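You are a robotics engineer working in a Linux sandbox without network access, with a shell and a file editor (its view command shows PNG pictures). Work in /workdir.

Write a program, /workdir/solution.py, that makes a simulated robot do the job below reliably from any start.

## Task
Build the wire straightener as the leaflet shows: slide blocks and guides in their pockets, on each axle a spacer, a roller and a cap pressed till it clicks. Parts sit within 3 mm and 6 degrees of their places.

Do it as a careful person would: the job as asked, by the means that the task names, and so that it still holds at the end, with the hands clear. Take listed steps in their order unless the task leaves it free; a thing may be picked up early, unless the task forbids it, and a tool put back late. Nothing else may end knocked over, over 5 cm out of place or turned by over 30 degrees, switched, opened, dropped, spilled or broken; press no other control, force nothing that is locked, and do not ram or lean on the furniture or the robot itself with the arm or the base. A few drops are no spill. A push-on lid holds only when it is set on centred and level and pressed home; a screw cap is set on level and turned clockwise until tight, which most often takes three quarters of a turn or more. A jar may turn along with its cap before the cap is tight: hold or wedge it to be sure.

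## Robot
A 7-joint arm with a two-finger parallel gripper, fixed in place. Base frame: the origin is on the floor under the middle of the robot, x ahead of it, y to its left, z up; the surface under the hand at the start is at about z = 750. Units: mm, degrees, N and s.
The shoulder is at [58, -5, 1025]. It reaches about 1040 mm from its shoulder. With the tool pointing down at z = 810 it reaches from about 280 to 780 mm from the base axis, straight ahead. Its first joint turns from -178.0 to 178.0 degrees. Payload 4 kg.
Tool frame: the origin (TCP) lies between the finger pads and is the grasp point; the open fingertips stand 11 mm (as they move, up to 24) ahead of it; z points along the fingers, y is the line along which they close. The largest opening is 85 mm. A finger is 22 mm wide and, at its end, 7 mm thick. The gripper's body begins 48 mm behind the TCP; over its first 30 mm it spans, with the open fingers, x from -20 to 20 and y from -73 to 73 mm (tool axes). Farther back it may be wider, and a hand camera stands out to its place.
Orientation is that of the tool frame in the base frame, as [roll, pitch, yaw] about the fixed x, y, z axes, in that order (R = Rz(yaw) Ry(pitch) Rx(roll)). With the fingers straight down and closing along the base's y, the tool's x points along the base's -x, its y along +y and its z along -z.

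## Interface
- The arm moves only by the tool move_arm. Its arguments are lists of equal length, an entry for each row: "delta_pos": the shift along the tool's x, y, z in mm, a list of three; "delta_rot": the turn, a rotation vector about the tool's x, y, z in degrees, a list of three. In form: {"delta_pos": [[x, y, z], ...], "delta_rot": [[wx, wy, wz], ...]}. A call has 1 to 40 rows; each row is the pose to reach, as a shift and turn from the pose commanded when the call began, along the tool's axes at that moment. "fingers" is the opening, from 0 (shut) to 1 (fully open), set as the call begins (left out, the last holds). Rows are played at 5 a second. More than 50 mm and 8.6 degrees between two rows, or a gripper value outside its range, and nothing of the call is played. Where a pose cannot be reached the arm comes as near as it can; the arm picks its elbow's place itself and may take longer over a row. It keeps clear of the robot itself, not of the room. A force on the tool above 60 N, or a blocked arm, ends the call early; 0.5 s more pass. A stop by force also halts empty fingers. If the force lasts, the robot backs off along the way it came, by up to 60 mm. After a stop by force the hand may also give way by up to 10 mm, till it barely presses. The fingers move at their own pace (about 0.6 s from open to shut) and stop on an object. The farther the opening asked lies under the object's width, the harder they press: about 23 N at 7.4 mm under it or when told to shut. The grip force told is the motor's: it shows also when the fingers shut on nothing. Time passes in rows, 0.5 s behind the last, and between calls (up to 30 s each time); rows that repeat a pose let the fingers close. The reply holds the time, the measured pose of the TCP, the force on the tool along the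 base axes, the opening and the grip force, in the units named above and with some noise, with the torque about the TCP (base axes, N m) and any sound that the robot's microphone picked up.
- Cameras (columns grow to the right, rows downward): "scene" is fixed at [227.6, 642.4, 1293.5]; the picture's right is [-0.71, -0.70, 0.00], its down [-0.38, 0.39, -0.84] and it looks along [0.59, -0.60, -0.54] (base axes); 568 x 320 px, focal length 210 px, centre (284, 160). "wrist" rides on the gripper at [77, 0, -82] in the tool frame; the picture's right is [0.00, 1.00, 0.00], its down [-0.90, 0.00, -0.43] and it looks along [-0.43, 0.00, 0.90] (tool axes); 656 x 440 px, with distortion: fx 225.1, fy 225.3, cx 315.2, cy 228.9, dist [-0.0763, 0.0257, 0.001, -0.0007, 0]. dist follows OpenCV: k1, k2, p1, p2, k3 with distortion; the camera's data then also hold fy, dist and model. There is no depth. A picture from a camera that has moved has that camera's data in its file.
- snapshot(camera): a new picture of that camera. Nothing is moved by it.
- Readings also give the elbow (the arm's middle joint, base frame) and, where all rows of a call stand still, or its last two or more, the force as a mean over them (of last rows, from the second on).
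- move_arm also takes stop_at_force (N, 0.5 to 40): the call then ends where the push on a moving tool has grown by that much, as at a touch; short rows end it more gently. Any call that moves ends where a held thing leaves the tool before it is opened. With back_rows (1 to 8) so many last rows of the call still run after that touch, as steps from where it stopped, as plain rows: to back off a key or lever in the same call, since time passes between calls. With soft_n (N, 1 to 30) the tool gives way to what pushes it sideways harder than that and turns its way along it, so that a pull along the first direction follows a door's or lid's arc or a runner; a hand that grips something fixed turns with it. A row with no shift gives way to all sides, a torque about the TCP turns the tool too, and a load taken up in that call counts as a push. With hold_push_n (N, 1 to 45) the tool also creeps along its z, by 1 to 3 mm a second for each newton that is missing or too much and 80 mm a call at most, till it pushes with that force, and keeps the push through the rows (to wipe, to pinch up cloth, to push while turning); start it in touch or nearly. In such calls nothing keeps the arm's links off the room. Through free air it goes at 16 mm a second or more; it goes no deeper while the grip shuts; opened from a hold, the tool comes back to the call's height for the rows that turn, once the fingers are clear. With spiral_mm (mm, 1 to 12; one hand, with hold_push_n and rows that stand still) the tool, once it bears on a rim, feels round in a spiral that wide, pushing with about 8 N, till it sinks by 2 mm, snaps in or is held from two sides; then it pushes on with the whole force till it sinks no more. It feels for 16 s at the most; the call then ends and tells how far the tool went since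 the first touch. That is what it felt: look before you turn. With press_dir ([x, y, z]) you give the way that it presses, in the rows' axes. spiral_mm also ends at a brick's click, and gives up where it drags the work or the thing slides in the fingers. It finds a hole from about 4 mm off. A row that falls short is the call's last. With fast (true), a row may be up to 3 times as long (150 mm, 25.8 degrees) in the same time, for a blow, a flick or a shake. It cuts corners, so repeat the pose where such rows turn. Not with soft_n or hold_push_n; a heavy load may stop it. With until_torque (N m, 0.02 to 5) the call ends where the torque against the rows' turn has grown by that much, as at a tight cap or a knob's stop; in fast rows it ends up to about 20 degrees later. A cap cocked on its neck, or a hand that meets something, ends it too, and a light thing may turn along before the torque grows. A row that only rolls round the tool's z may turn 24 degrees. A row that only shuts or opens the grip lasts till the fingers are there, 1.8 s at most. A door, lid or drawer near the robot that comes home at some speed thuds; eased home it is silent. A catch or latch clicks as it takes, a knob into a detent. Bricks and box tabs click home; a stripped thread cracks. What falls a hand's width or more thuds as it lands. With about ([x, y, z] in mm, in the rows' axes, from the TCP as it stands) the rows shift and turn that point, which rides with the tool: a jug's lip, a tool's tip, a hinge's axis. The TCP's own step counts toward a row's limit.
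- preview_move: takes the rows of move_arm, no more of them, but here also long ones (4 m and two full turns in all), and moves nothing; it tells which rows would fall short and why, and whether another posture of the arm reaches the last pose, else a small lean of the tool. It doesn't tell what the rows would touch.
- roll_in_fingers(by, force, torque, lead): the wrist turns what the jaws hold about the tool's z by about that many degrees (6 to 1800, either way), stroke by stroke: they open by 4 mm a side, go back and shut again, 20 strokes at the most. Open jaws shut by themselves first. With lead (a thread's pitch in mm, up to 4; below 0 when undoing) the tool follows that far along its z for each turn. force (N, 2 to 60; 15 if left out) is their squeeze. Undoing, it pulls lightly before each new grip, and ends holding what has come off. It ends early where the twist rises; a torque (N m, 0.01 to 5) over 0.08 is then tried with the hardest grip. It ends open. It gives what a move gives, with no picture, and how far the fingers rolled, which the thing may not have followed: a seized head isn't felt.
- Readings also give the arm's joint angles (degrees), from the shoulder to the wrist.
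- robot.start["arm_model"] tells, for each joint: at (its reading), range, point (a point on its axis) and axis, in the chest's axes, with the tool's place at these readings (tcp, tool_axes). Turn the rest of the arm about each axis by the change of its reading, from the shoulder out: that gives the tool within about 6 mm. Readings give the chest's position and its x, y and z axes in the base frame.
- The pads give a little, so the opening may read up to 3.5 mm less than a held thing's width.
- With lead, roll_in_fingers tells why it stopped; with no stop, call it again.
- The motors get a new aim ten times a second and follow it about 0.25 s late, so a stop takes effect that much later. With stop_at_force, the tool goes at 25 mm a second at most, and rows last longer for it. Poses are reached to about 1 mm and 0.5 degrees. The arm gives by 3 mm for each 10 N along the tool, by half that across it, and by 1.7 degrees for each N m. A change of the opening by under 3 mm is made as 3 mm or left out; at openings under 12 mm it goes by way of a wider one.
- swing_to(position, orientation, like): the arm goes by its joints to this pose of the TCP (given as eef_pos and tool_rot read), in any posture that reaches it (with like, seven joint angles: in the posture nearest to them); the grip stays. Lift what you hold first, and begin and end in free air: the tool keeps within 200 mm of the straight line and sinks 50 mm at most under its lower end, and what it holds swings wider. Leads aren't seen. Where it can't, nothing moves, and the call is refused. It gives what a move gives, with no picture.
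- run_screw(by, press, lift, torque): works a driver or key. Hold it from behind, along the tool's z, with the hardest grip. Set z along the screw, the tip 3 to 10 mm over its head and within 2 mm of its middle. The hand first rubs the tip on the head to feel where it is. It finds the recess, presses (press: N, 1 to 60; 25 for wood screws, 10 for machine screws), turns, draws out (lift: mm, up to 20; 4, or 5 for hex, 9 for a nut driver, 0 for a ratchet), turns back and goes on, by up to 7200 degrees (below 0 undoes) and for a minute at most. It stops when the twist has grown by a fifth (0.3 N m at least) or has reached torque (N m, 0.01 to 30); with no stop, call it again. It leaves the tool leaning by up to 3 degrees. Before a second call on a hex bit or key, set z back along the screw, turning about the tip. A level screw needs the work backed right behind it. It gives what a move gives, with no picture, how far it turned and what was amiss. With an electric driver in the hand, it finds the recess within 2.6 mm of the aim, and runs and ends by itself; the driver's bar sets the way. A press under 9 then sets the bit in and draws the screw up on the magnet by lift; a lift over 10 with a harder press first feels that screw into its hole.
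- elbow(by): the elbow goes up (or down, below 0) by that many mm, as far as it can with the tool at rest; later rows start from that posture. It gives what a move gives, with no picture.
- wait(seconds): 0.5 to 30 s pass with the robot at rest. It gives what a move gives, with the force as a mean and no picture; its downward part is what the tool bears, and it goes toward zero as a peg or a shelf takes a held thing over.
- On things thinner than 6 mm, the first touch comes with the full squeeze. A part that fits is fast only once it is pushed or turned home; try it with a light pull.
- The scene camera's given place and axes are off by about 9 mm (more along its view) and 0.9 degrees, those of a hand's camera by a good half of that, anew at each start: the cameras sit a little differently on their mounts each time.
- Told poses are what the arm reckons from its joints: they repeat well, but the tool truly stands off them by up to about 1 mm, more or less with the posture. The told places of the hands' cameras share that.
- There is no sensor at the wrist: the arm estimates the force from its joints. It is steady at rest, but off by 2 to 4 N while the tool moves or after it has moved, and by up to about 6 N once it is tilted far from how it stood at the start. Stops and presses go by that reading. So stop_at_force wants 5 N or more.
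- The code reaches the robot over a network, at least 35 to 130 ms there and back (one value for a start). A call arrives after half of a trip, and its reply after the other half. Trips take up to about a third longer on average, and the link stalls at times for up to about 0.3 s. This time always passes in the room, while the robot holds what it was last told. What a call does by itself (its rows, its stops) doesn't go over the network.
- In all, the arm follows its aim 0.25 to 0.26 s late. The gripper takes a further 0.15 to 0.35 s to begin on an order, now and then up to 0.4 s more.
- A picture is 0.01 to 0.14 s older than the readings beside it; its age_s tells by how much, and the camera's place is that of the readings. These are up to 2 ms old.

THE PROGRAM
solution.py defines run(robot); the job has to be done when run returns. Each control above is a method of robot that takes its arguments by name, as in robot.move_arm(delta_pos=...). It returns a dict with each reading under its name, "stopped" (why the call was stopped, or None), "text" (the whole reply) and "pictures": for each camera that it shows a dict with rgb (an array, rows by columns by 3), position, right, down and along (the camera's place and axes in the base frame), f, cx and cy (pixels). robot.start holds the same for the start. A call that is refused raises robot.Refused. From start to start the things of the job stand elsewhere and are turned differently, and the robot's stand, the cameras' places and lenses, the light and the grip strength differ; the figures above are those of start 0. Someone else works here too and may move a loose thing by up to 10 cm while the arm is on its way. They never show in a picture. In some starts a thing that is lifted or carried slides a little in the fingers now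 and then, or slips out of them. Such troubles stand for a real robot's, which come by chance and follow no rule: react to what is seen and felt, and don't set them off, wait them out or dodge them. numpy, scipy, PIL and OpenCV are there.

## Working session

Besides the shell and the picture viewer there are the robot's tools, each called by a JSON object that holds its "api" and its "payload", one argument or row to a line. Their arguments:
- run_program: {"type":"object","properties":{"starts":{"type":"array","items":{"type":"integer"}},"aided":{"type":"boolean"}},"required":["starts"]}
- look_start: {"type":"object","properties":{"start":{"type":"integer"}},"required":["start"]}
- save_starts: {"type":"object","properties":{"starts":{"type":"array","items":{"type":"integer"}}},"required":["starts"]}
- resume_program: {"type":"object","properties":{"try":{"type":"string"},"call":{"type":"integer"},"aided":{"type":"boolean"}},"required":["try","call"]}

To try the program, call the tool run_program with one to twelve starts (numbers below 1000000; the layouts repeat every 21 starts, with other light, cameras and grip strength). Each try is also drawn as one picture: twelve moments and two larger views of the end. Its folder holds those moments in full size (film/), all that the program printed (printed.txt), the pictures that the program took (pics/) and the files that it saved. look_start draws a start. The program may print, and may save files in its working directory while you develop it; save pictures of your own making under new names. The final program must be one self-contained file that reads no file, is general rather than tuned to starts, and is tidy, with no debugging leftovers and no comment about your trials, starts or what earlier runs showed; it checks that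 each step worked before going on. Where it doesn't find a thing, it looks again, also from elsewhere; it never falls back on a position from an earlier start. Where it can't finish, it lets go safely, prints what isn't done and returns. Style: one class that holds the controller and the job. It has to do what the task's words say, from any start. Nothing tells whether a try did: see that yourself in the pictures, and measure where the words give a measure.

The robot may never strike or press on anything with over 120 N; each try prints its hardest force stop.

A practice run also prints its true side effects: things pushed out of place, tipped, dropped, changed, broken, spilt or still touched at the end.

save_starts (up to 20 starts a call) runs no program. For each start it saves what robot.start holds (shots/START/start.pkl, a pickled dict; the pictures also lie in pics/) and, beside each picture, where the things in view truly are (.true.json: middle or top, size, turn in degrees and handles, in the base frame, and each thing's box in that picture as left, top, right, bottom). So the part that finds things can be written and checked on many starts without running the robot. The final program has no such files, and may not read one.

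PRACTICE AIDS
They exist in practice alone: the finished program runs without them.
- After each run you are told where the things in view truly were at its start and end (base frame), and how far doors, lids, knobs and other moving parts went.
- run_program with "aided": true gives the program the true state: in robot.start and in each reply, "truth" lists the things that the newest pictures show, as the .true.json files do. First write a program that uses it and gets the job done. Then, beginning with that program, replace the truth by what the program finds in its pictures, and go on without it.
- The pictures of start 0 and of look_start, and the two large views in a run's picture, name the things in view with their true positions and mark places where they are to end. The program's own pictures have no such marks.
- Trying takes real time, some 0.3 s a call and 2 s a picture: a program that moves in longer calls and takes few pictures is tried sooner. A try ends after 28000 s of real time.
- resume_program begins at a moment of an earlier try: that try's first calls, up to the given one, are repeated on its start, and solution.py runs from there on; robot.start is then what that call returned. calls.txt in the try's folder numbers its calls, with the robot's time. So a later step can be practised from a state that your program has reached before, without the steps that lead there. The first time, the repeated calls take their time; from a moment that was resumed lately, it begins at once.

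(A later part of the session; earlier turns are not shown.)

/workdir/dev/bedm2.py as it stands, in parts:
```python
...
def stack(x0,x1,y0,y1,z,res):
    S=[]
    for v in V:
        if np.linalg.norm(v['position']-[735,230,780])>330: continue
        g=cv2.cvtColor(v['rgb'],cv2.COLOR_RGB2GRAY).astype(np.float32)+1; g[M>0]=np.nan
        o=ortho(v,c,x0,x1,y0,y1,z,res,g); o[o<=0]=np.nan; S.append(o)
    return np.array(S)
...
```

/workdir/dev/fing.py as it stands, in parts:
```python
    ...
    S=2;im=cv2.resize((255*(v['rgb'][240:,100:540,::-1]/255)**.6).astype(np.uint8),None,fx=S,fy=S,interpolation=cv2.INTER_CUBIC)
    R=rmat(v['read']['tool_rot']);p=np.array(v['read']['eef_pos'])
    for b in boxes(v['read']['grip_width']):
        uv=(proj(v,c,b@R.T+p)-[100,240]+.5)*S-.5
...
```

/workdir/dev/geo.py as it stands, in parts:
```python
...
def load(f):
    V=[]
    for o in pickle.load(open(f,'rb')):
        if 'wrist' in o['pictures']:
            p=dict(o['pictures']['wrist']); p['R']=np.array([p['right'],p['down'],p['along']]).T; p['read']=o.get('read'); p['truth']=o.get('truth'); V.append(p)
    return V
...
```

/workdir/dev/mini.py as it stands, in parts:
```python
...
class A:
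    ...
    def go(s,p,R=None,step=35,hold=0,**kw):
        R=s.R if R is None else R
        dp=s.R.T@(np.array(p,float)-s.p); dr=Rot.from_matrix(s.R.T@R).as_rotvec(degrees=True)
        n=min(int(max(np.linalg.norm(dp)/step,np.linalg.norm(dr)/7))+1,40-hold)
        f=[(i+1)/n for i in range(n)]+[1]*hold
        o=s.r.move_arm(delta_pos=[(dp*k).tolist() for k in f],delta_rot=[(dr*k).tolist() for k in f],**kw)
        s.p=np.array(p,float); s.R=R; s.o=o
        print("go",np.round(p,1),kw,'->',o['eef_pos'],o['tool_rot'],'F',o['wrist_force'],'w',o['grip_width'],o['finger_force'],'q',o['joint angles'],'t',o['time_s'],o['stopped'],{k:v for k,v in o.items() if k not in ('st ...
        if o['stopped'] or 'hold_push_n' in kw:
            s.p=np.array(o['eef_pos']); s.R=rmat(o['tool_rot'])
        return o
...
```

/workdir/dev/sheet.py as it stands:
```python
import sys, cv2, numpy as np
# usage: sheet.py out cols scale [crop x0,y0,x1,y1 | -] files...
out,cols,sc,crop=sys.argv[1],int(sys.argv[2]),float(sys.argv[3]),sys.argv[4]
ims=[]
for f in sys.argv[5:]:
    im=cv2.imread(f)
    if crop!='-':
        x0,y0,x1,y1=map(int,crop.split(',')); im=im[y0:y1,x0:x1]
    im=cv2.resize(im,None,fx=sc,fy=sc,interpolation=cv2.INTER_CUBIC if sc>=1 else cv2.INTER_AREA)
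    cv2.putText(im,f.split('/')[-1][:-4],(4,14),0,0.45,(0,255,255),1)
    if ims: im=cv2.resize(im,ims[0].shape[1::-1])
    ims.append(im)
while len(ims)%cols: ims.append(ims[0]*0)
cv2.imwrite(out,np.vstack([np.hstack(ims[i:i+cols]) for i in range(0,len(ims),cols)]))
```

View /tmp/a.png

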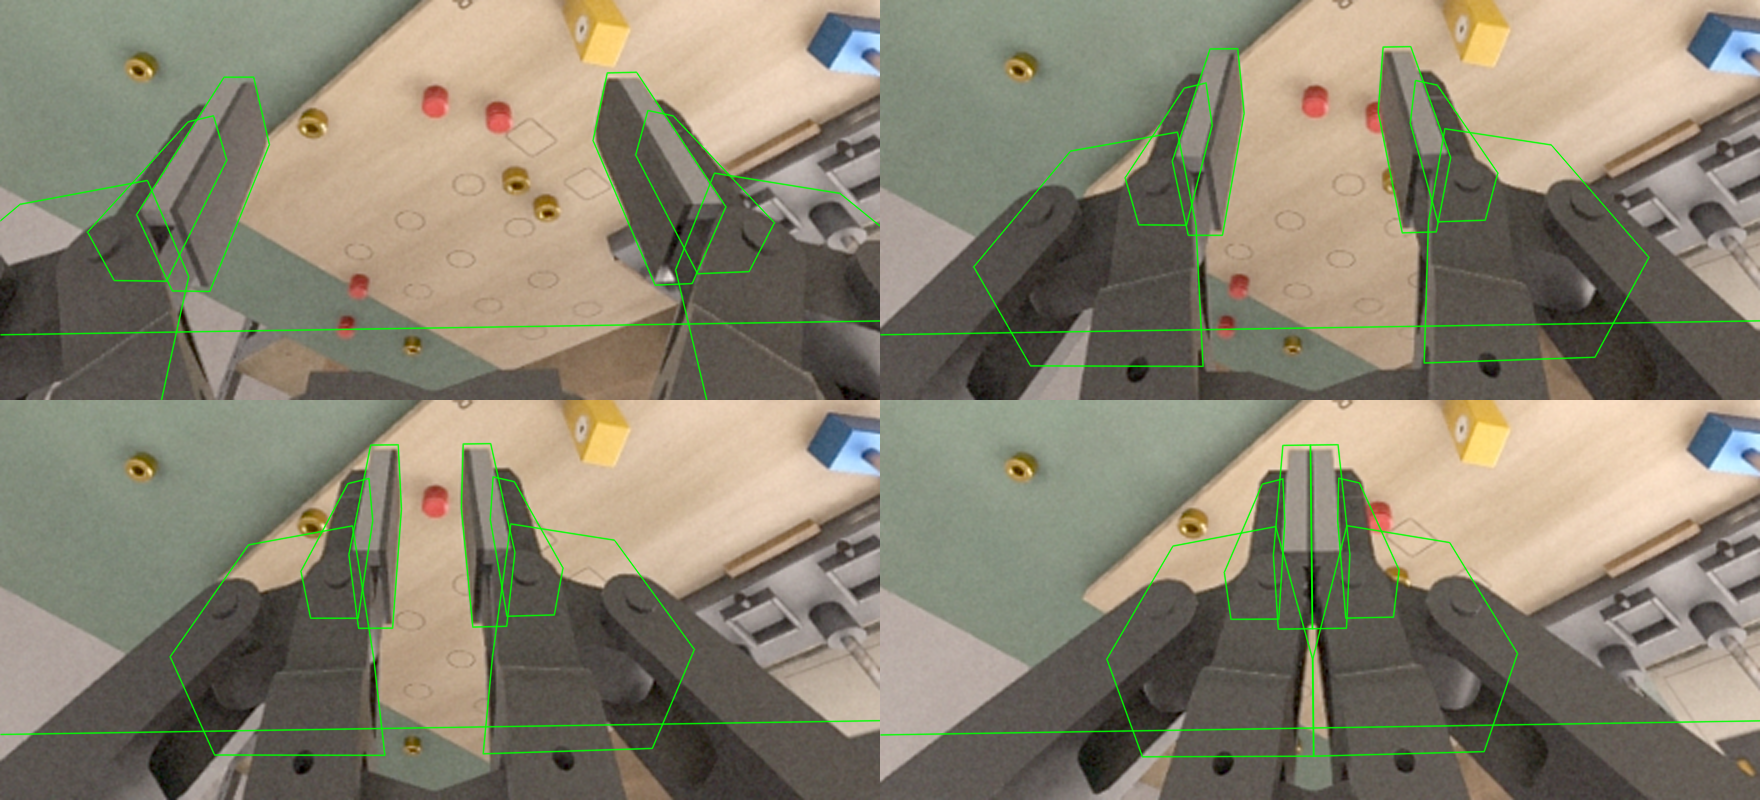

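```bash
mkdir -p /workdir/src; cd /workdir/src; cat > 0_head.py <<'EOF'
"""Builds the wire straightener: slide blocks, spacers, rollers, caps and guides, in the leaflet's order.

The hand camera is first calibrated on the markings of the kit board. The board, the bed and the parts are then found
by fitting their shapes to its pictures. Parts that are tipped over or hard to reach are stood up on a free spot first.
Poses are 4 x 4 matrices in the base frame; units are mm, degrees and N.
"""
from itertools import combinations, product
from types import SimpleNamespace

import cv2
import numpy as np
from scipy.optimize import least_squares
from scipy.spatial import ConvexHull
from scipy.spatial.transform import Rotation

X, Y, Z = np.eye(3)
inv, norm = np.linalg.inv, np.linalg.norm

# The arm and the hand.
UPPER_ARM, FOREARM, HAND = 420.8, 314.4, 309.5
SHOULDER_OFFSET, ELBOW_OFFSET = 11.8, 12.8
JOINT_LOW = np.array([-165, -118, -165, 18, -165, -110, -165])
JOINT_HIGH = np.array([165, 118, 165, 138, 165, 110, 165])
SWIVELS = np.array([0, -15, 15, -30, 30, -45, 45])
FULL_OPENING = 85.0
FINGER_REACH = ([0, 17, 34, 51, 68, 85], [23.9, 24.1, 23.1, 20.6, 16.6, 10.7])  # opening, tips ahead of the TCP

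# The kit. A part's origin is the middle of its body and its z is its axis; the bed's origin is under its middle.
BOARD_SIZE = (350, 660, 12)
BED_SIZE = (90, 260, 14)
AXLE_RADIUS, AXLE_TOP, BOSS_TOP, POCKET_RIM = 4, 63, 32, 22
FIXED_AXLES = [(14, 66), (14, 0), (14, -66)]
BLOCK_POCKETS = [(-14, 33), (-14, -33)]
GUIDE_POCKETS = [(0, 112), (0, -112)]
RING_RADII = (6.5, 11.0)  # the dark seal in a roller's face
EYELET_HEIGHT = 11.5  # above a guide's middle
KINDS = {
    "block": SimpleNamespace(size=(32, 26, 18), round=False, bevel=0.5, colour="blue", seat=23.0),
    "spacer": SimpleNamespace(size=(18, 18, 10), round=True, bevel=0.8, colour="yellow", seat=37.0),
    "roller": SimpleNamespace(size=(32, 32, 12), round=True, bevel=0.5, colour="dark", seat=48.0),
    "cap": SimpleNamespace(size=(16, 16, 13), round=True, bevel=1.0, colour="red", seat=60.5),
    "guide": SimpleNamespace(size=(22, 16, 45), round=False, bevel=0.5, colour="yellow", seat=36.5),
}


def shift(at):
    """The pose (or poses) of a plain translation."""
    at = np.asarray(at, float)
    pose = np.tile(np.eye(4), at.shape[:-1] + (1, 1))
    pose[..., :3, 3] = at
    return pose


def turn(axis, degrees=1.0):
    """The pose (or poses) of a plain rotation."""
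    vector = np.asarray(degrees, float)[..., None] * axis
    pose = shift(0 * vector)
    pose[..., :3, :3] = Rotation.from_rotvec(vector.reshape(-1, 3), degrees=True).as_matrix().reshape(
        vector.shape + (3,))
    return pose


def carry(pose, points):
    """Points given in a pose's own axes, in the axes that the pose is given in."""
    return points @ np.swapaxes(pose[..., :3, :3], -1, -2) + pose[..., None, :3, 3]


def unit(vectors):
    return vectors / np.maximum(norm(vectors, axis=-1, keepdims=True), 1e-9)


def angle(a, b):
    return np.degrees(np.arccos(np.clip(np.sum(unit(a) * unit(b), -1), -1, 1)))


def grid(*axes):
    """Every combination of the values, a row each."""
    return np.stack(np.meshgrid(*axes, indexing="ij"), -1).reshape(-1, len(axes)).astype(float)


def solid(pose, size, cylinder=False):
    return SimpleNamespace(pose=pose, half=np.asarray(size, float) / 2, cylinder=cylinder)


def span(pose, x, y, z):
    """The box that fills these ranges of a pose's axes."""
    return solid(pose @ shift(np.mean([x, y, z], 1)), np.ptp([x, y, z], axis=1))


EOF
cat > 2_arm.py <<'EOF'
    # ---------------------------------------------------------------- the arm

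    def note(self, reply):
        """Takes over the readings of a reply."""
        self.tool = shift(reply["eef_pos"])
        self.tool[:3, :3] = Rotation.from_euler("xyz", reply["tool_rot"], degrees=True).as_matrix()
        self.joints = np.array(reply["joint angles"], float)
        self.opening = reply["grip_width"]
        self.force = np.array(reply["wrist_force"], float)
        self.snapped |= any(sound in str(reply.get("heard")) for sound in ("snap", "click"))
        return reply

    def move(self, goal, step=35.0, rest=1, **options):
        """Moves the tool straight to a pose; tells whether it got there without a stop."""
        delta = inv(self.tool) @ goal
        way, twist = delta[:3, 3], Rotation.from_matrix(delta[:3, :3]).as_rotvec(degrees=True)
        rows = min(int(max(norm(way) / step, norm(twist) / 6)) + 1, 40 - rest)
        share = np.minimum(np.arange(1, rows + rest + 1) / rows, 1)[:, None]
        reply = self.robot.move_arm(delta_pos=(share * way).tolist(), delta_rot=(share * twist).tolist(), **options)
        return not self.note(reply)["stopped"]

    def settle(self, goal, **options):
        """Moves to a pose and takes out what the joints' friction leaves over."""
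        for _ in range(3):
            if not self.move(goal, **options):
                return False
            if norm(self.tool[:3, 3] - goal[:3, 3]) < 0.45:
                break
        return True

    def fingers(self, opening):
        still = [[0.0, 0.0, 0.0]] * 4
        self.note(self.robot.move_arm(delta_pos=still, delta_rot=still,
                                      fingers=float(np.clip(opening / FULL_OPENING, 0, 1))))

    def postures(self, tools):
        """Joint angles (pose, posture, joint) for tool poses, and each posture's strain: inf where it's out of range."""
        wrist = (tools[:, :3, 3] - HAND * tools[:, :3, 2] - self.shoulder)[:, None]
        far, out = norm(wrist, axis=-1, keepdims=True), unit(wrist)
        up = unit(Z - out[..., 2:] * out)
        along = np.minimum((UPPER_ARM ** 2 - FOREARM ** 2 + far ** 2) / (2 * far), UPPER_ARM)
        swivel = np.radians(SWIVELS)[:, None]
        elbow = along * out + np.sqrt(UPPER_ARM ** 2 - along ** 2) * (
            np.cos(swivel) * up + np.sin(swivel) * np.cross(up, out))

        def aim(vector):
            return np.degrees(np.arctan2(vector[..., 1], vector[..., 0])), angle(vector, Z)

        q1, q2 = aim(elbow)
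        link = (turn(Z, q1) @ turn(Y, q2))[..., :3, :3]
        q3, q4 = aim(np.einsum("nkij,nki->nkj", link, wrist - elbow))
        link = link @ (turn(Z, q3) @ turn(Y, q4))[..., :3, :3]
        hand = np.swapaxes(link, -1, -2) @ tools[:, None, :3, :3]
        q5, q6 = aim(hand[..., :, 2])
        q7 = np.degrees(np.arctan2(hand[..., 2, 1], hand[..., 2, 0]))
        joints = np.concatenate([np.stack([q1, q2, -q3, q4, -q5, q6, q7], -1),
                                 np.stack([q1, q2, -q3, q4, 180 - q5, -q6, q7 + 180], -1)], 1)
        joints = (joints + 180) % 360 - 180
        room = np.minimum(joints - JOINT_LOW, JOINT_HIGH - joints)
        strain = (np.sum(np.maximum(1 - room / 14, 0) ** 2, -1) + np.maximum(1 - abs(joints[..., 5]) / 18, 0)
                  + 0.5 * (np.tile(SWIVELS, 2) / 45) ** 2 + 0.3 * (joints[..., 4] / 90) ** 2)
        return joints, np.where(room.min(-1) > 0, strain, np.inf)

    def best_postures(self, tools, near, lifts=0.0):
        """For each tool pose, the easiest posture at `lifts` above it that can also go down to it, and its cost."""
        joints, strain = self.postures(shift(np.multiply.outer(lifts, Z)) @ tools)
        if np.any(lifts):
            low, low_strain = self.postures(tools)
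            strain = np.where(abs(low - joints).max(-1) < 45, np.maximum(strain, low_strain), np.inf)
        cost = strain + abs(joints - near).max(-1) / 150
        rows, best = np.arange(len(tools)), cost.argmin(1)
        return joints[rows, best], cost[rows, best]

    def forward(self, joints):
        """The tool poses at these joint angles."""
        q = joints.T
        return (shift(self.shoulder) @ turn(Z, q[0]) @ turn(Y, q[1]) @ shift([0, -SHOULDER_OFFSET, UPPER_ARM])
                @ turn(Z, -q[2]) @ turn(Y, q[3]) @ shift([0, -ELBOW_OFFSET, FOREARM]) @ turn(Z, -q[4])
                @ turn(Y, q[5]) @ turn(Z, 180 - q[6]) @ shift(HAND * Z))

    def swing_is_clear(self, start, end, solids):
        """Whether the hand and its load stay clear on the joints' way between two (pose, joints) stations."""
        share = np.linspace(0, 1, 8 + int(abs(end[1] - start[1]).max() / 5))[:, None]
        tools = self.forward(start[1] + share * (end[1] - start[1]))
        line = start[0][:3, 3] + share * (end[0][:3, 3] - start[0][:3, 3])
        tools[:, :3, 3] += (1 - share) * (line[0] - tools[0, :3, 3]) + share * (line[-1] - tools[-1, :3, 3])
        gaps = self.hand_gaps(tools, self.opening, solids)
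        if self.held:
            gaps = np.minimum(gaps, self.gaps(carry(tools @ self.held.grip, self.corners(self.held.kind)), solids))
        return (gaps.min() > min(12, gaps[0] - 1, gaps[-1] - 1) and norm(tools[:, :3, 3] - line, axis=1).max() < 160
                and tools[:, 2, 3].min() > line[:, 2].min() - 35)

    def travel(self, goal, joints):
        """Swings to a pose in the given posture, by way of higher and nearer stations where the direct way is barred."""
        def raised(pose, near, by):
            inward = unit((self.shoulder - pose[:3, 3]) * [1, 1, 0])
            poses = shift(by * Z + np.outer([0, 30, 60, 100], inward)) @ pose
            found, costs = self.best_postures(poses, near)
            best = np.argmin(costs + [0, 0.1, 0.2, 0.3])
            return [(poses[best], found[best])] if np.isfinite(costs[best]) else []

        def routes():
            start, end = (self.tool, self.joints), (goal, joints)
            yield [start, end]
            for by in (40, 90, 160):
                first, last = raised(*start, by), raised(*end, by)
                yield from ([start, *first, end], [start, *last, end], [start, *first, *last, end])
            for yaw in (-30, 30, -90, 90):
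                hub = shift(self.shoulder + [420, 100, -60]) @ self.facing(yaw, 0)
                middle = raised(hub, (start[1] + end[1]) / 2, 0)
                yield from ([start, *middle, end], [start, *first, *middle, *last, end])

        solids = self.obstacles()
        for route in routes():
            if not all(self.swing_is_clear(a, b, solids) for a, b in zip(route, route[1:])):
                continue
            for pose, like in route[1:]:
                turned = Rotation.from_matrix(pose[:3, :3]).as_euler("xyz", degrees=True)
                try:
                    reply = self.robot.swing_to(position=pose[:3, 3].tolist(), orientation=turned.tolist(),
                                                like=like.tolist())
                except self.robot.Refused:
                    return False
                if self.note(reply)["stopped"]:
                    return False
            return norm(self.tool[:3, 3] - goal[:3, 3]) < 5
        return False

    @staticmethod
    def facing(yaw, tilt):
        """The tool pointing down, with its tip tilted away from the camera's side, and turned about the vertical."""
        return turn(Z, yaw) @ turn(Y, 180 - np.asarray(tilt))

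    # ---------------------------------------------------------------- room for the hand

    @staticmethod
    def hand_solids(opening):
        """The hand in its own axes: pads, finger links, knuckles and body, then wrist and cameras."""
        half, tip, own = opening / 2, np.interp(opening, *FINGER_REACH), np.eye(4)
        boxes = []
        for x, y, z in (((-11, 11), (0, 7), (-37, 0)), ((-7.5, 7.5), (7, 13), (-26, -6)),
                        ((-9, 9), (7, 17), (-42, -26)), ((-16, 16), (1, 31), (-62, -39))):
            boxes += [span(own, x, side * (half + np.array(y)), tip + np.array(z)) for side in (-1, 1)]
        return boxes + [span(own, (-20, 20), (-73, 73), (-100, -50)), span(own, (-42, 42), (-42, 42), (-330, -78)),
                        span(own, (62, 108), (-24, 24), (-122, -68)), span(own, (35, 82), (-48, 48), (-172, -135))]

    def hand_gaps(self, tools, opening, solids):
        """How far the hand stays from the solids at each of these tool poses."""
        opening = int(round(opening))
        if opening not in self.hand_points:
            points = []
            for box in self.hand_solids(opening):
                pitch = 4.5 if box.half.max() < 19 and box.half.min() < 4 else 6 + box.half.max() / 6
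                ticks = grid(*(np.linspace(-1, 1, int(2 * half / pitch) + 2) for half in box.half))
                points.append(carry(box.pose, ticks[abs(ticks).max(1) == 1] * box.half))
            self.hand_points[opening] = np.vstack(points)
        return self.gaps(carry(tools, self.hand_points[opening]), solids)

    @staticmethod
    def gaps(clouds, solids, beyond=20.0):
        """The least distance of each point cloud from the solids (below 0 inside), as far as `beyond`."""
        least = np.full(clouds.shape[:-1], beyond)
        lowest = clouds[..., 2]
        for body in solids:
            extent = abs(body.pose[:3, :3]) @ body.half + beyond
            middle = body.pose[:3, 3]
            near = lowest < middle[2] + extent[2]
            near[near] = (abs(clouds[near] - middle) < extent).all(-1)
            local = abs((clouds[near] - middle) @ body.pose[:3, :3])
            if body.cylinder:
                local[:, :2] = norm(local[:, :2], axis=1, keepdims=True) * [1, 0]
            over = local - body.half
            least[near] = np.minimum(least[near], norm(np.maximum(over, 0), axis=1) + np.minimum(over.max(1), 0))
        return least.min(-1)

    @staticmethod
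    def part_solids(kind, pose):
        spec = KINDS[kind]
        solids = [solid(pose, spec.size, spec.round)]
        if kind == "block":
            length = AXLE_TOP - BOSS_TOP
            solids.append(solid(pose @ shift((spec.size[2] + length) / 2 * Z), (2 * AXLE_RADIUS,) * 2 + (length,), True))
        return solids

    def corners(self, kind):
        """Points on the outside of a part, in its own axes."""
        points = self.shapes[kind].vertices
        return np.vstack([points, (AXLE_TOP - KINDS[kind].seat) * Z]) if kind == "block" else points

    def fixtures(self):
        """The table, the board, the bed, and what stands around the board."""
        solids = [span(np.eye(4), (0, 1500), (-1500, 1500), (0, self.table)), *self.furniture]
        if self.board is not None:
            solids.append(solid(self.board, BOARD_SIZE))
        if self.bed is not None:
            solids.append(solid(self.bed @ shift(BED_SIZE[2] / 2 * Z), BED_SIZE))
            solids += [span(self.bed, x, y, (0, 6.5)) for x, y in (((-55, 55), (-32, 32)), ((-22, 22), (-140, 140)))]
            for x, y in FIXED_AXLES:
                solids += [solid(self.bed @ shift([x, y, top / 2]), (across, across, top), True)
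                           for across, top in ((20, BOSS_TOP), (2 * AXLE_RADIUS, AXLE_TOP))]
            for kind, pockets in (("block", BLOCK_POCKETS), ("guide", GUIDE_POCKETS)):
                long, wide = np.array(KINDS[kind].size[:2]) / 2 + 4
                for pocket, side in product(pockets, (-1, 1)):
                    at = self.bed @ shift([*pocket, 0])
                    solids += [span(at, (side * long, side * (long - 3.5)), (-wide, wide), (0, POCKET_RIM)),
                               span(at, (-long, long), (side * wide, side * (wide - 3.5)), (0, POCKET_RIM))]
        return solids

    def obstacles(self, but=None):
        """Everything that the hand must keep off, leaving out one loose part or one slot's part."""
        parts = [(part.kind, part.pose) for part in self.loose if part is not but]
        parts += [(slot.kind, self.seat(slot)) for slot in self.slots if slot.filled and slot is not but]
        return self.fixtures() + [body for kind, pose in parts for body in self.part_solids(kind, pose)]

    def seat(self, slot):
        """The pose of a part in this slot."""
        return self.bed @ shift([*slot.at, KINDS[slot.kind].seat])

EOF
cat > 3_camera.py <<'EOF'
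    # ---------------------------------------------------------------- the hand camera

    def make_view(self, picture):
        told = shift(picture["position"])
        told[:3, :3] = np.transpose([picture["right"], picture["down"], picture["along"]])
        return SimpleNamespace(
            rgb=picture["rgb"].astype(np.float32), told=told, tool=self.tool, opening=self.opening, masks={},
            focal=np.array([picture["f"], picture.get("fy", picture["f"])]),
            centre=np.array([picture["cx"], picture["cy"]]), dist=np.array(picture.get("dist", np.zeros(5)), float))

    def look(self):
        return self.make_view(self.robot.snapshot(camera="wrist")["pictures"]["wrist"])

    def look_at(self, target, yaw, tilt, distance, unlike=()):
        """Takes a picture of a point from as near the wished direction as can be, but not from where others were taken."""
        wishes = grid(np.arange(-90, 91, 15), np.arange(-10, 61, 10), [1, 1.25, 1.6])
        tools = self.facing(yaw + wishes[:, 0], tilt + wishes[:, 1])
        sights = tools[:, :3, :3] @ unit(Z - 0.33 * X)
        eyes = target - sights * distance * wishes[:, 2:]
        tools[:, :3, 3] = eyes - tools[:, :3, :3] @ self.lens
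        joints, costs = self.best_postures(tools, self.joints)
        costs += abs(wishes[:, 0]) / 25 + abs(wishes[:, 1]) / 15 + 5 * (wishes[:, 2] - 1)
        for view in unlike:
            costs += np.maximum(30 - angle(sights, target - self.camera(view)[:3, 3]), 0) / 3
        solids = self.obstacles()
        costs += 5 * self.blocked(np.tile(target, (len(eyes), 1)), eyes, self.fixtures())
        tries = 0
        for i in np.argsort(costs):
            if not np.isfinite(costs[i]) or tries == 4:
                break
            if self.hand_gaps(tools[i:i + 1], self.opening, solids)[0] > 18:
                tries += 1
                if self.travel(tools[i], joints[i]):
                    return self.look()
        raise RuntimeError("there is no place to look from")

    def bearing(self, point):
        """The direction of a point from the shoulder."""
        return np.degrees(np.arctan2(point[1] - self.shoulder[1], point[0] - self.shoulder[0]))

    def camera(self, view):
        return view.told @ self.mount

    def project(self, view, points):
        camera = self.camera(view)
        local = (points - camera[:3, 3]) @ camera[:3, :3]
        x, y = np.moveaxis(np.clip(local[..., :2] / np.maximum(local[..., 2:], 1e-3), -2.5, 2.5), -1, 0)
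        k1, k2, p1, p2, k3 = view.dist
        r2 = x * x + y * y
        scale = 1 + r2 * (k1 + r2 * (k2 + r2 * k3))
        bent = [x * scale + 2 * p1 * x * y + p2 * (r2 + 2 * x * x), y * scale + p1 * (r2 + 2 * y * y) + 2 * p2 * x * y]
        return np.stack(bent, -1) * view.focal + view.centre

    @staticmethod
    def sights(view, pixels):
        """The directions of pixels in the camera's own axes."""
        matrix = np.array([[view.focal[0], 0, view.centre[0]], [0, view.focal[1], view.centre[1]], Z])
        flat = cv2.undistortPoints(np.asarray(pixels, float).reshape(-1, 1, 2), matrix, view.dist).reshape(-1, 2)
        return np.c_[flat, np.ones(len(flat))]

    def sample(self, view, image, points):
        """An image's values at a 2-d array of points; NaN outside the picture."""
        pixels = self.project(view, points).astype(np.float32)
        return cv2.remap(image, pixels, None, cv2.INTER_LINEAR, borderValue=(np.nan,) * 4)

    @staticmethod
    def blocked(points, eyes, solids):
        """Which points have a solid (taken as a box) between them and the eye."""
        poses, halves = np.array([inv(body.pose) for body in solids]), np.array([body.half for body in solids])
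        start = carry(poses, points + 1.5 * unit(eyes - points))
        way = carry(poses, np.broadcast_to(eyes, points.shape)) - start + 1e-9
        low, high = (-halves[:, None] - start) / way, (halves[:, None] - start) / way
        enter, leave = np.minimum(low, high).max(-1), np.maximum(low, high).min(-1)
        return ((enter < leave) & (leave > 0) & (enter < 1)).any(0)

    def fingers_in(self, view):
        """The parts of the hand that show in a view."""
        return [solid(view.tool @ box.pose, 2 * box.half) for box in self.hand_solids(view.opening)[:9]]

    def unhidden(self, view, image, margin=3):
        """A copy of the image with NaN where the hand is."""
        mask = np.zeros(image.shape[:2], np.uint8)
        for box in self.fingers_in(view):
            pixels = self.project(view, carry(box.pose, grid(*[(-1, 0, 1)] * 3) * box.half))
            cv2.fillConvexPoly(mask, cv2.convexHull(pixels.round().astype(np.int32)), 1)
        image = image.copy()
        image[cv2.dilate(mask, np.ones((2 * margin + 1,) * 2, np.uint8)) > 0] = np.nan
        return image

    @staticmethod
    def plane(pose, xs, ys):
        """A 2-d array of points in a pose's xy plane."""
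        return carry(pose, grid(xs, ys, [0])).reshape(len(xs), len(ys), 3)

    def calibrate(self, views):
        """Finds the camera's true place on its mount, and the board's height, from markings seen in several views."""
        pitch, patch = 0.8, 13
        for search in (26, 5):
            points = self.plane(self.board @ shift(BOARD_SIZE[2] / 2 * Z),
                                *(np.arange(8 - size / 2, size / 2 - 8, pitch) for size in BOARD_SIZE[:2]))
            maps = []
            for view in views:
                flat = np.nan_to_num(self.sample(view, self.unhidden(view, view.rgb, 20), points))
                smooth = cv2.GaussianBlur(flat, (0, 0), 2) + 1
                hue = smooth / smooth.sum(-1, keepdims=True)
                seen = (flat.sum(-1) > 0) & (angle(self.camera(view)[:3, 3] - points, Z) < 55)
                wood = seen & (norm(hue - np.median(hue[seen], 0), axis=-1) < 0.05) if seen.any() else seen
                bare = cv2.erode(wood.astype(np.uint8), np.ones((2 * patch + 3,) * 2), borderValue=0)
                maps.append((np.pad(flat.mean(-1), patch + search), bare))
            pairs = []
            for i, (grey, bare) in enumerate(maps):
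                inner = cv2.GaussianBlur(grey, (0, 0), 1.5)[patch + search:-patch - search, patch + search:-patch - search]
                marks = cv2.goodFeaturesToTrack(inner, 50, 0.05, 12, mask=bare, blockSize=15)
                for (col, row), j in product([] if marks is None else marks[:, 0].astype(int), range(len(views))):
                    if j == i or not maps[j][1][row, col]:
                        continue
                    size = 2 * patch + 1
                    scores = cv2.matchTemplate(maps[j][0][row:, col:][:size + 2 * search, :size + 2 * search],
                                               grey[row + search:, col + search:][:size, :size], cv2.TM_CCOEFF_NORMED)
                    _, best, _, (c, r) = cv2.minMaxLoc(scores)
                    if best > 0.7 and 0 < min(c, r) and max(c, r) < 2 * search:
                        moved = [r + self.peak(*scores[r - 1:r + 2, c]), c + self.peak(*scores[r, c - 1:c + 2])]
                        other = points[row, col] + self.board[:3, :2] @ (np.array(moved) - search) * pitch
                        pairs.append([(views[k].told, self.sights(views[k], self.project(views[k], at))[0])
                                      for k, at in ((i, points[row, col]), (j, other))])
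            if len(pairs) < 100:
                return False
            told, sights = (np.array([[end[k] for end in pair] for pair in pairs]) for k in (0, 1))

            def mismatch(guess):
                cameras = told @ shift(guess[:3]) @ turn(guess[3:6])
                ways = np.einsum("npij,npj->npi", cameras[..., :3, :3], sights)
                hits = cameras[..., :2, 3] + ways[..., :2] * (guess[6] - cameras[..., 2:3, 3]) / ways[..., 2:]
                return (hits[:, 0] - hits[:, 1]).ravel()

            found = least_squares(mismatch, np.r_[np.zeros(6), self.table + BOARD_SIZE[2]], loss="soft_l1", f_scale=0.2)
            self.mount = shift(found.x[:3]) @ turn(found.x[3:6])
            self.table = found.x[6] - BOARD_SIZE[2]
            self.board[2, 3] = self.table + BOARD_SIZE[2] / 2
        self.lens = (inv(views[0].tool) @ self.camera(views[0]))[:3, 3]
        print(f"camera calibrated on {len(pairs)} matches, to {np.median(abs(found.fun)):.2f} mm")
        return np.median(abs(found.fun)) < 0.6

    @staticmethod
    def peak(before, at, after):
        """Where the parabola through three neighbouring values peaks, from the middle one."""
        return np.clip((after - before) / np.maximum(2 * (2 * at - before - after), 1e-9), -0.5, 0.5)

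EOF
cat > 1_init.py <<'EOF'
class Builder:
    """The controller and the job."""

    def __init__(self, robot):
        self.robot = robot
        self.snapped = False
        self.note(robot.start)
        points = robot.start["arm_model"]["point"]
        self.shoulder = np.add(robot.start["chest position"], [points[0][0], points[0][1], points[1][2]])
        self.mount = np.eye(4)  # the camera's true pose in its told one
        self.lens = (inv(self.tool) @ self.make_view(robot.start["pictures"]["wrist"]).told)[:3, 3]
        self.hand_points = {}
        self.table = 750.0
        self.board = self.bed = self.held = None
        self.furniture, self.loose = [], []
        axles = FIXED_AXLES + BLOCK_POCKETS
        self.slots = [SimpleNamespace(kind=kind, at=np.array(at, float), filled=False)
                      for kind, places in zip(KINDS, (BLOCK_POCKETS, axles, axles, axles, GUIDE_POCKETS))
                      for at in places]

EOF
cat > /workdir/dev/collect_tail.py <<'EOF'
import pickle
def run(robot):
    b=Builder(robot); b.shapes={}
    log=[]; truth={}
    snap=robot.snapshot
    def look():
        o=snap(camera='wrist'); v=b.make_view(o['pictures']['wrist'])
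        for t in o['truth']: truth[(t['name'],tuple(t['centre']))]=t
        log.append(dict(pic=o['pictures']['wrist'],tool=b.tool,opening=b.opening,tag=tag,truth=o['truth'])); return v
    b.look=look; tag='over'
    v=b.look_at(np.array([600,100,750.]),-15,-5,380)
    # rough board from the picture
    xs,ys=np.arange(300,1000,4.),np.arange(-500,800,4.)
    f=b.sample(v,b.unhidden(v,v.rgb,20),b.plane(shift([0,0,762]),xs,ys)); w=np.nan_to_num(np.sign(f[...,0]-f[...,1])).astype(np.float32)
    k=-np.ones((100,177),np.float32)*2; k[6:-6,6:-6]=1
    r=cv2.matchTemplate(w,k,cv2.TM_CCORR); _,m,_,(c,rr)=cv2.minMaxLoc(r)
    b.board=shift([xs[rr]+198,ys[c]+352,756]); print('board',b.board[:3,3],m/k.size)
    b.furniture=[span(b.board,(205,600),(-900,900),(0,600)),span(b.board,(-160,110),(370,640),(0,110))]
    b.bed=b.board@shift([100,0,6])
    tag='survey'; V=[]
    for x,y,yaw,tilt,d in [(-100,-330,-25,-10,270),(70,-330,-15,0,270),(70,-110,-15,0,270),(-100,-110,-25,-10,270),(-30,-200,-75,-20,200),(-30,-200,-20,25,200),(-100,0,-70,10,200),(-100,110,-25,-10,270),(70,110,-15,0,270),(70,330,-15,10,270),(-100,330,-25,0,270),(0,230,-70,15,200)]:
        p=carry(b.board,np.array([[x,y,0.]]))[0]
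        try: V.append(b.look_at(p,b.bearing(p)+yaw,tilt,d))
        except RuntimeError as e: print('fail',x,y,e)
    parts=[t for t in truth.values() if any(k in t['name'] for k in KINDS)]
    b.loose=[SimpleNamespace(kind=[k for k in KINDS if k in t['name']][0],pose=shift(t['centre'])) for t in parts]
    rng=np.random.default_rng(int(abs(b.board[1,3])))
    pick=[t for t in parts if t['tilt']]+[parts[i] for i in rng.choice(len(parts),3,replace=False)]+[max(parts,key=lambda t:np.hypot(*t['centre'][:2]))]
    for t in sorted(pick,key=lambda t:-t['centre'][1]):
        p=np.array(t['centre']); tag=('close',t['name'],tuple(p)); U=[]
        for yaw,tilt in [(-15,-15),(-70,20),(-10,25)]:
            try: U.append(b.look_at(p,b.bearing(p)+yaw,tilt,180,U))
            except RuntimeError as e: print('fail',p,e)
    pickle.dump(dict(log=log,truth=list(truth.values()),start={k:v for k,v in robot.start.items()},board=b.board),open('data.pkl','wb'))
    print(len(parts),'parts')
EOF
cd /workdir; cat src/0_head.py src/1_init.py src/2_arm.py src/3_camera.py dev/collect_tail.py > solution.py; python3 - <<'EOF'
import pickle, numpy as np, time, types
import solution as S
st=pickle.load(open('shots/0/start.pkl','rb'))
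b=S.Builder(types.SimpleNamespace(start=st))
print(b.forward(b.joints[None]).round(2), b.tool.round(2))
t=time.time(); j,c=b.postures(np.tile(b.tool,(1000,1,1))); print(time.time()-t); print(j[0].round(0),c[0].round(2))
print((b.forward(j[0])[:, :3,:]-b.tool[:3]).round(2)[[0,3,10]])
b.hand_gaps(b.tool[None],30,b.obstacles()); print(len(b.hand_points[30]))
EOF
```

```text
[[[-1.00000e+00  0.00000e+00 -0.00000e+00  4.58810e+02]
  [ 0.00000e+00  1.00000e+00  0.00000e+00  1.05880e+02]
  [ 0.00000e+00  0.00000e+00 -1.00000e+00  1.09974e+03]
  [ 0.00000e+00  0.00000e+00  0.00000e+00  1.00000e+00]]] [[-1.0000e+00 -0.0000e+00 -0.0000e+00  4.4270e+02]
 [-0.0000e+00  1.0000e+00  0.0000e+00  1.2340e+02]
 [ 0.0000e+00  0.0000e+00 -1.0000e+00  1.1099e+03]
 [ 0.0000e+00  0.0000e+00  0.0000e+00  1.0000e+00]]
0.010530710220336914
[[  18.   12.    0.   81.    0.   87.  162.]
 [ -15.   15.  -44.   81.   11.   88.  151.]
 [  50.   15.   44.   81.  -11.   88.  173.]
 [ -29.   22.  -70.   81.   21.   91.  140.]
 [  64.   22.   70.   81.  -21.   91. -176.]
 [ -33.   30.  -86.   81.   30.   96.  131.]
 [  68.   30.   86.   81.  -30.   96. -166.]
 [  18.   12.    0.   81. -180.  -87.  -18.]
 [ -15.   15.  -44.   81. -169.  -88.  -29.]
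 [  50.   15.   44.   81.  169.  -88.   -7.]
 [ -29.   22.  -70.   81. -159.  -91.  -40.]
 [  64.   22.   70.   81.  159.  -91.    4.]
 [ -33.   30.  -86.   81. -150.  -96.  -49.]
 [  68.   30.   86.   81.  150.  -96.   14.]] [0.63 0.06  inf 0.24  inf 0.53  inf  inf  inf  inf 1.49 1.49 1.33 1.33]
[[[  0.     0.    -0.     7.55]
  [  0.     0.    -0.   -23.41]
  [  0.    -0.     0.    -0.  ]]

 [[  0.    -0.     0.     2.01]
  [ -0.     0.    -0.   -19.53]
  [ -0.    -0.     0.    -4.57]]

 [[  0.    -0.    -0.     2.01]
  [ -0.     0.    -0.   -19.53]
  [  0.    -0.     0.    -4.57]]]
1322
```

```bash
cd /workdir; sed -i 's/shift(\[0, -ELBOW_OFFSET, FOREARM\])/shift([0, ELBOW_OFFSET, FOREARM])/' src/2_arm.py; cat src/0_head.py src/1_init.py src/2_arm.py src/3_camera.py dev/collect_tail.py > solution.py; python3 - <<'EOF'
import pickle, numpy as np, time, types
import solution as S
for i in (0,6):
    st=pickle.load(open(f'shots/{i}/start.pkl','rb'))
    b=S.Builder(types.SimpleNamespace(start=st))
    print((b.forward(b.joints[None])[0]-b.tool)[:3,3].round(2))
EOF
```

```text
[ 0.44 -0.14  0.22]
[-0.2  -0.65 -0.02]
```

{"api": "run_program", "payload": {
  "starts": [1,5],
  "aided": true
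}}

```text
start 1: the program ran to its end; ended at 97 s after 57 calls; force stops 0; side effects: none; picture: runs/007_start1/film.png
truly, at the start (base frame, mm): blue slide block middle [518.0, 168.0, 786.0], turned 146.0 degrees; blue slide block middle [581.0, 574.0, 774.0], turned -91.0 degrees; yellow wire guide middle [522.0, 246.0, 784.0], turned 82.0 degrees; yellow wire guide middle [581.0, 418.0, 784.0], turned -42.0 degrees; brass spacer middle [700.0, -77.0, 767.0], turned -175.0 degrees; grooved steel roller middle [819.0, 597.0, 756.0], turned 180.0 degrees; brass spacer middle [646.0, -141.0, 755.0], turned 91.0 degrees; grooved steel roller middle [628.0, 335.0, 768.0], turned -112.0 degrees; brass spacer middle [529.0, -10.0, 767.0], turned -61.0 degrees; grooved steel roller middle [481.0, 455.0, 768.0], turned 148.0 degrees; brass spacer middle [626.0, -110.0, 759.0], turned 180.0 degrees; grooved steel roller middle [703.0, 494.0, 768.0], turned 58.0 degrees; brass spacer middle [488.0, -4.0, 767.0], turned 175.0 degrees; grooved steel roller middle [772.0, 408.0, 768.0], turned 153.0 degrees; red axle cap middle [710.0, -168.0, 756.0], turned 109.0 degrees; red axle cap middle [563.0, 25.0, 768.0], turned 72.0 degrees
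truly, at the end (base frame, mm): blue slide block middle [518.0, 168.0, 786.0], turned 146.0 degrees; yellow wire guide middle [522.0, 246.0, 784.0], turned 82.0 degrees; yellow wire guide middle [581.0, 418.0, 784.0], turned -42.0 degrees; brass spacer middle [700.0, -77.0, 767.0], turned -175.0 degrees; brass spacer middle [646.0, -141.0, 755.0], turned 91.0 degrees; grooved steel roller middle [628.0, 335.0, 768.0], turned -112.0 degrees; brass spacer middle [626.0, -110.0, 759.0], turned 180.0 degrees; red axle cap middle [710.0, -168.0, 756.0], turned 109.0 degrees; red axle cap middle [777.0, -133.0, 756.0], turned 6.0 degrees; red axle cap middle [694.0, -210.0, 756.0], turned -143.0 degrees; paper band middle [950.0, -430.0, 1045.0], turned 0.0 degrees; black bristle hank middle [950.0, -430.0, 1045.0], turned 0.0 degrees; nylon stock carton middle [1050.0, -110.0, 665.0], turned 0.0 degrees; straightener kit board middle [635.0, 230.0, 759.0], turned -90.0 degrees; straightener bed middle [735.0, 230.0, 793.0], turned -90.0 degrees
board [630. 224. 756.] 0.7774576271186441
19 parts

start 5: the program ran to its end; ended at 118 s after 56 calls; force stops 0; side effects: none; picture: runs/007_start5/film.png
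truly, at the start (base frame, mm): blue slide block middle [775.0, 448.0, 763.0], turned -97.0 degrees; blue slide block middle [702.0, 396.0, 786.0], turned -76.0 degrees; yellow wire guide middle [602.0, 140.0, 784.0], turned 127.0 degrees; yellow wire guide middle [529.0, -212.0, 784.0], turned 140.0 degrees; brass spacer middle [589.0, 13.0, 767.0], turned 65.0 degrees; grooved steel roller middle [477.0, 270.0, 768.0], turned -170.0 degrees; brass spacer middle [515.0, -49.0, 767.0], turned 163.0 degrees; grooved steel roller middle [790.0, 319.0, 768.0], turned -90.0 degrees; brass spacer middle [612.0, -73.0, 767.0], turned 17.0 degrees; grooved steel roller middle [549.0, 229.0, 768.0], turned 8.0 degrees; brass spacer middle [470.0, -92.0, 767.0], turned -105.0 degrees; grooved steel roller middle [605.0, 210.0, 768.0], turned -65.0 degrees; brass spacer middle [733.0, -87.0, 767.0], turned 78.0 degrees; grooved steel roller middle [464.0, 217.0, 768.0], turned 125.0 degrees; red axle cap middle [571.0, -81.0, 768.0], turned 9.0 degrees; red axle cap middle [515.0, 55.0, 768.0], turned 121.0 degrees
truly, at the end (base frame, mm): blue slide block middle [775.0, 448.0, 763.0], turned -97.0 degrees; blue slide block middle [702.0, 396.0, 786.0], turned -76.0 degrees; yellow wire guide middle [602.0, 140.0, 784.0], turned 127.0 degrees; yellow wire guide middle [529.0, -212.0, 784.0], turned 140.0 degrees; brass spacer middle [589.0, 13.0, 767.0], turned 65.0 degrees; grooved steel roller middle [477.0, 270.0, 768.0], turned -170.0 degrees; brass spacer middle [515.0, -49.0, 767.0], turned 163.0 degrees; grooved steel roller middle [790.0, 319.0, 768.0], turned -90.0 degrees; brass spacer middle [612.0, -73.0, 767.0], turned 17.0 degrees; grooved steel roller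 middle [549.0, 229.0, 768.0], turned 8.0 degrees; brass spacer middle [470.0, -92.0, 767.0], turned -105.0 degrees; grooved steel roller middle [605.0, 210.0, 768.0], turned -65.0 degrees; brass spacer middle [733.0, -87.0, 767.0], turned 78.0 degrees; grooved steel roller middle [464.0, 217.0, 768.0], turned 125.0 degrees; red axle cap middle [571.0, -81.0, 768.0], turned 9.0 degrees; red axle cap middle [515.0, 55.0, 768.0], turned 121.0 degrees
board [638.  76. 756.] 0.8772881355932204
fail [775. 448. 763.] there is no place to look from
19 parts
```

```bash
cd /workdir; ls runs; d=$(ls -d runs/* | tail -1); cd $d/pics;  python3 ../../../dev/sheet.py /tmp/a.png 5 0.6 - $(ls *wrist.png | tail -n +2 | head -25); ls -la ../data.pkl; df -h /workdir | tail -1
```

```text
002_start0
003_start0
004_start0
005_start0
006_start0
007_start1
007_start5
-rw-r--r-- 1 agent agent 24876258 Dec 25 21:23 ../data.pkl
/dev/vda        252G  1.6G   80G   2% /
```

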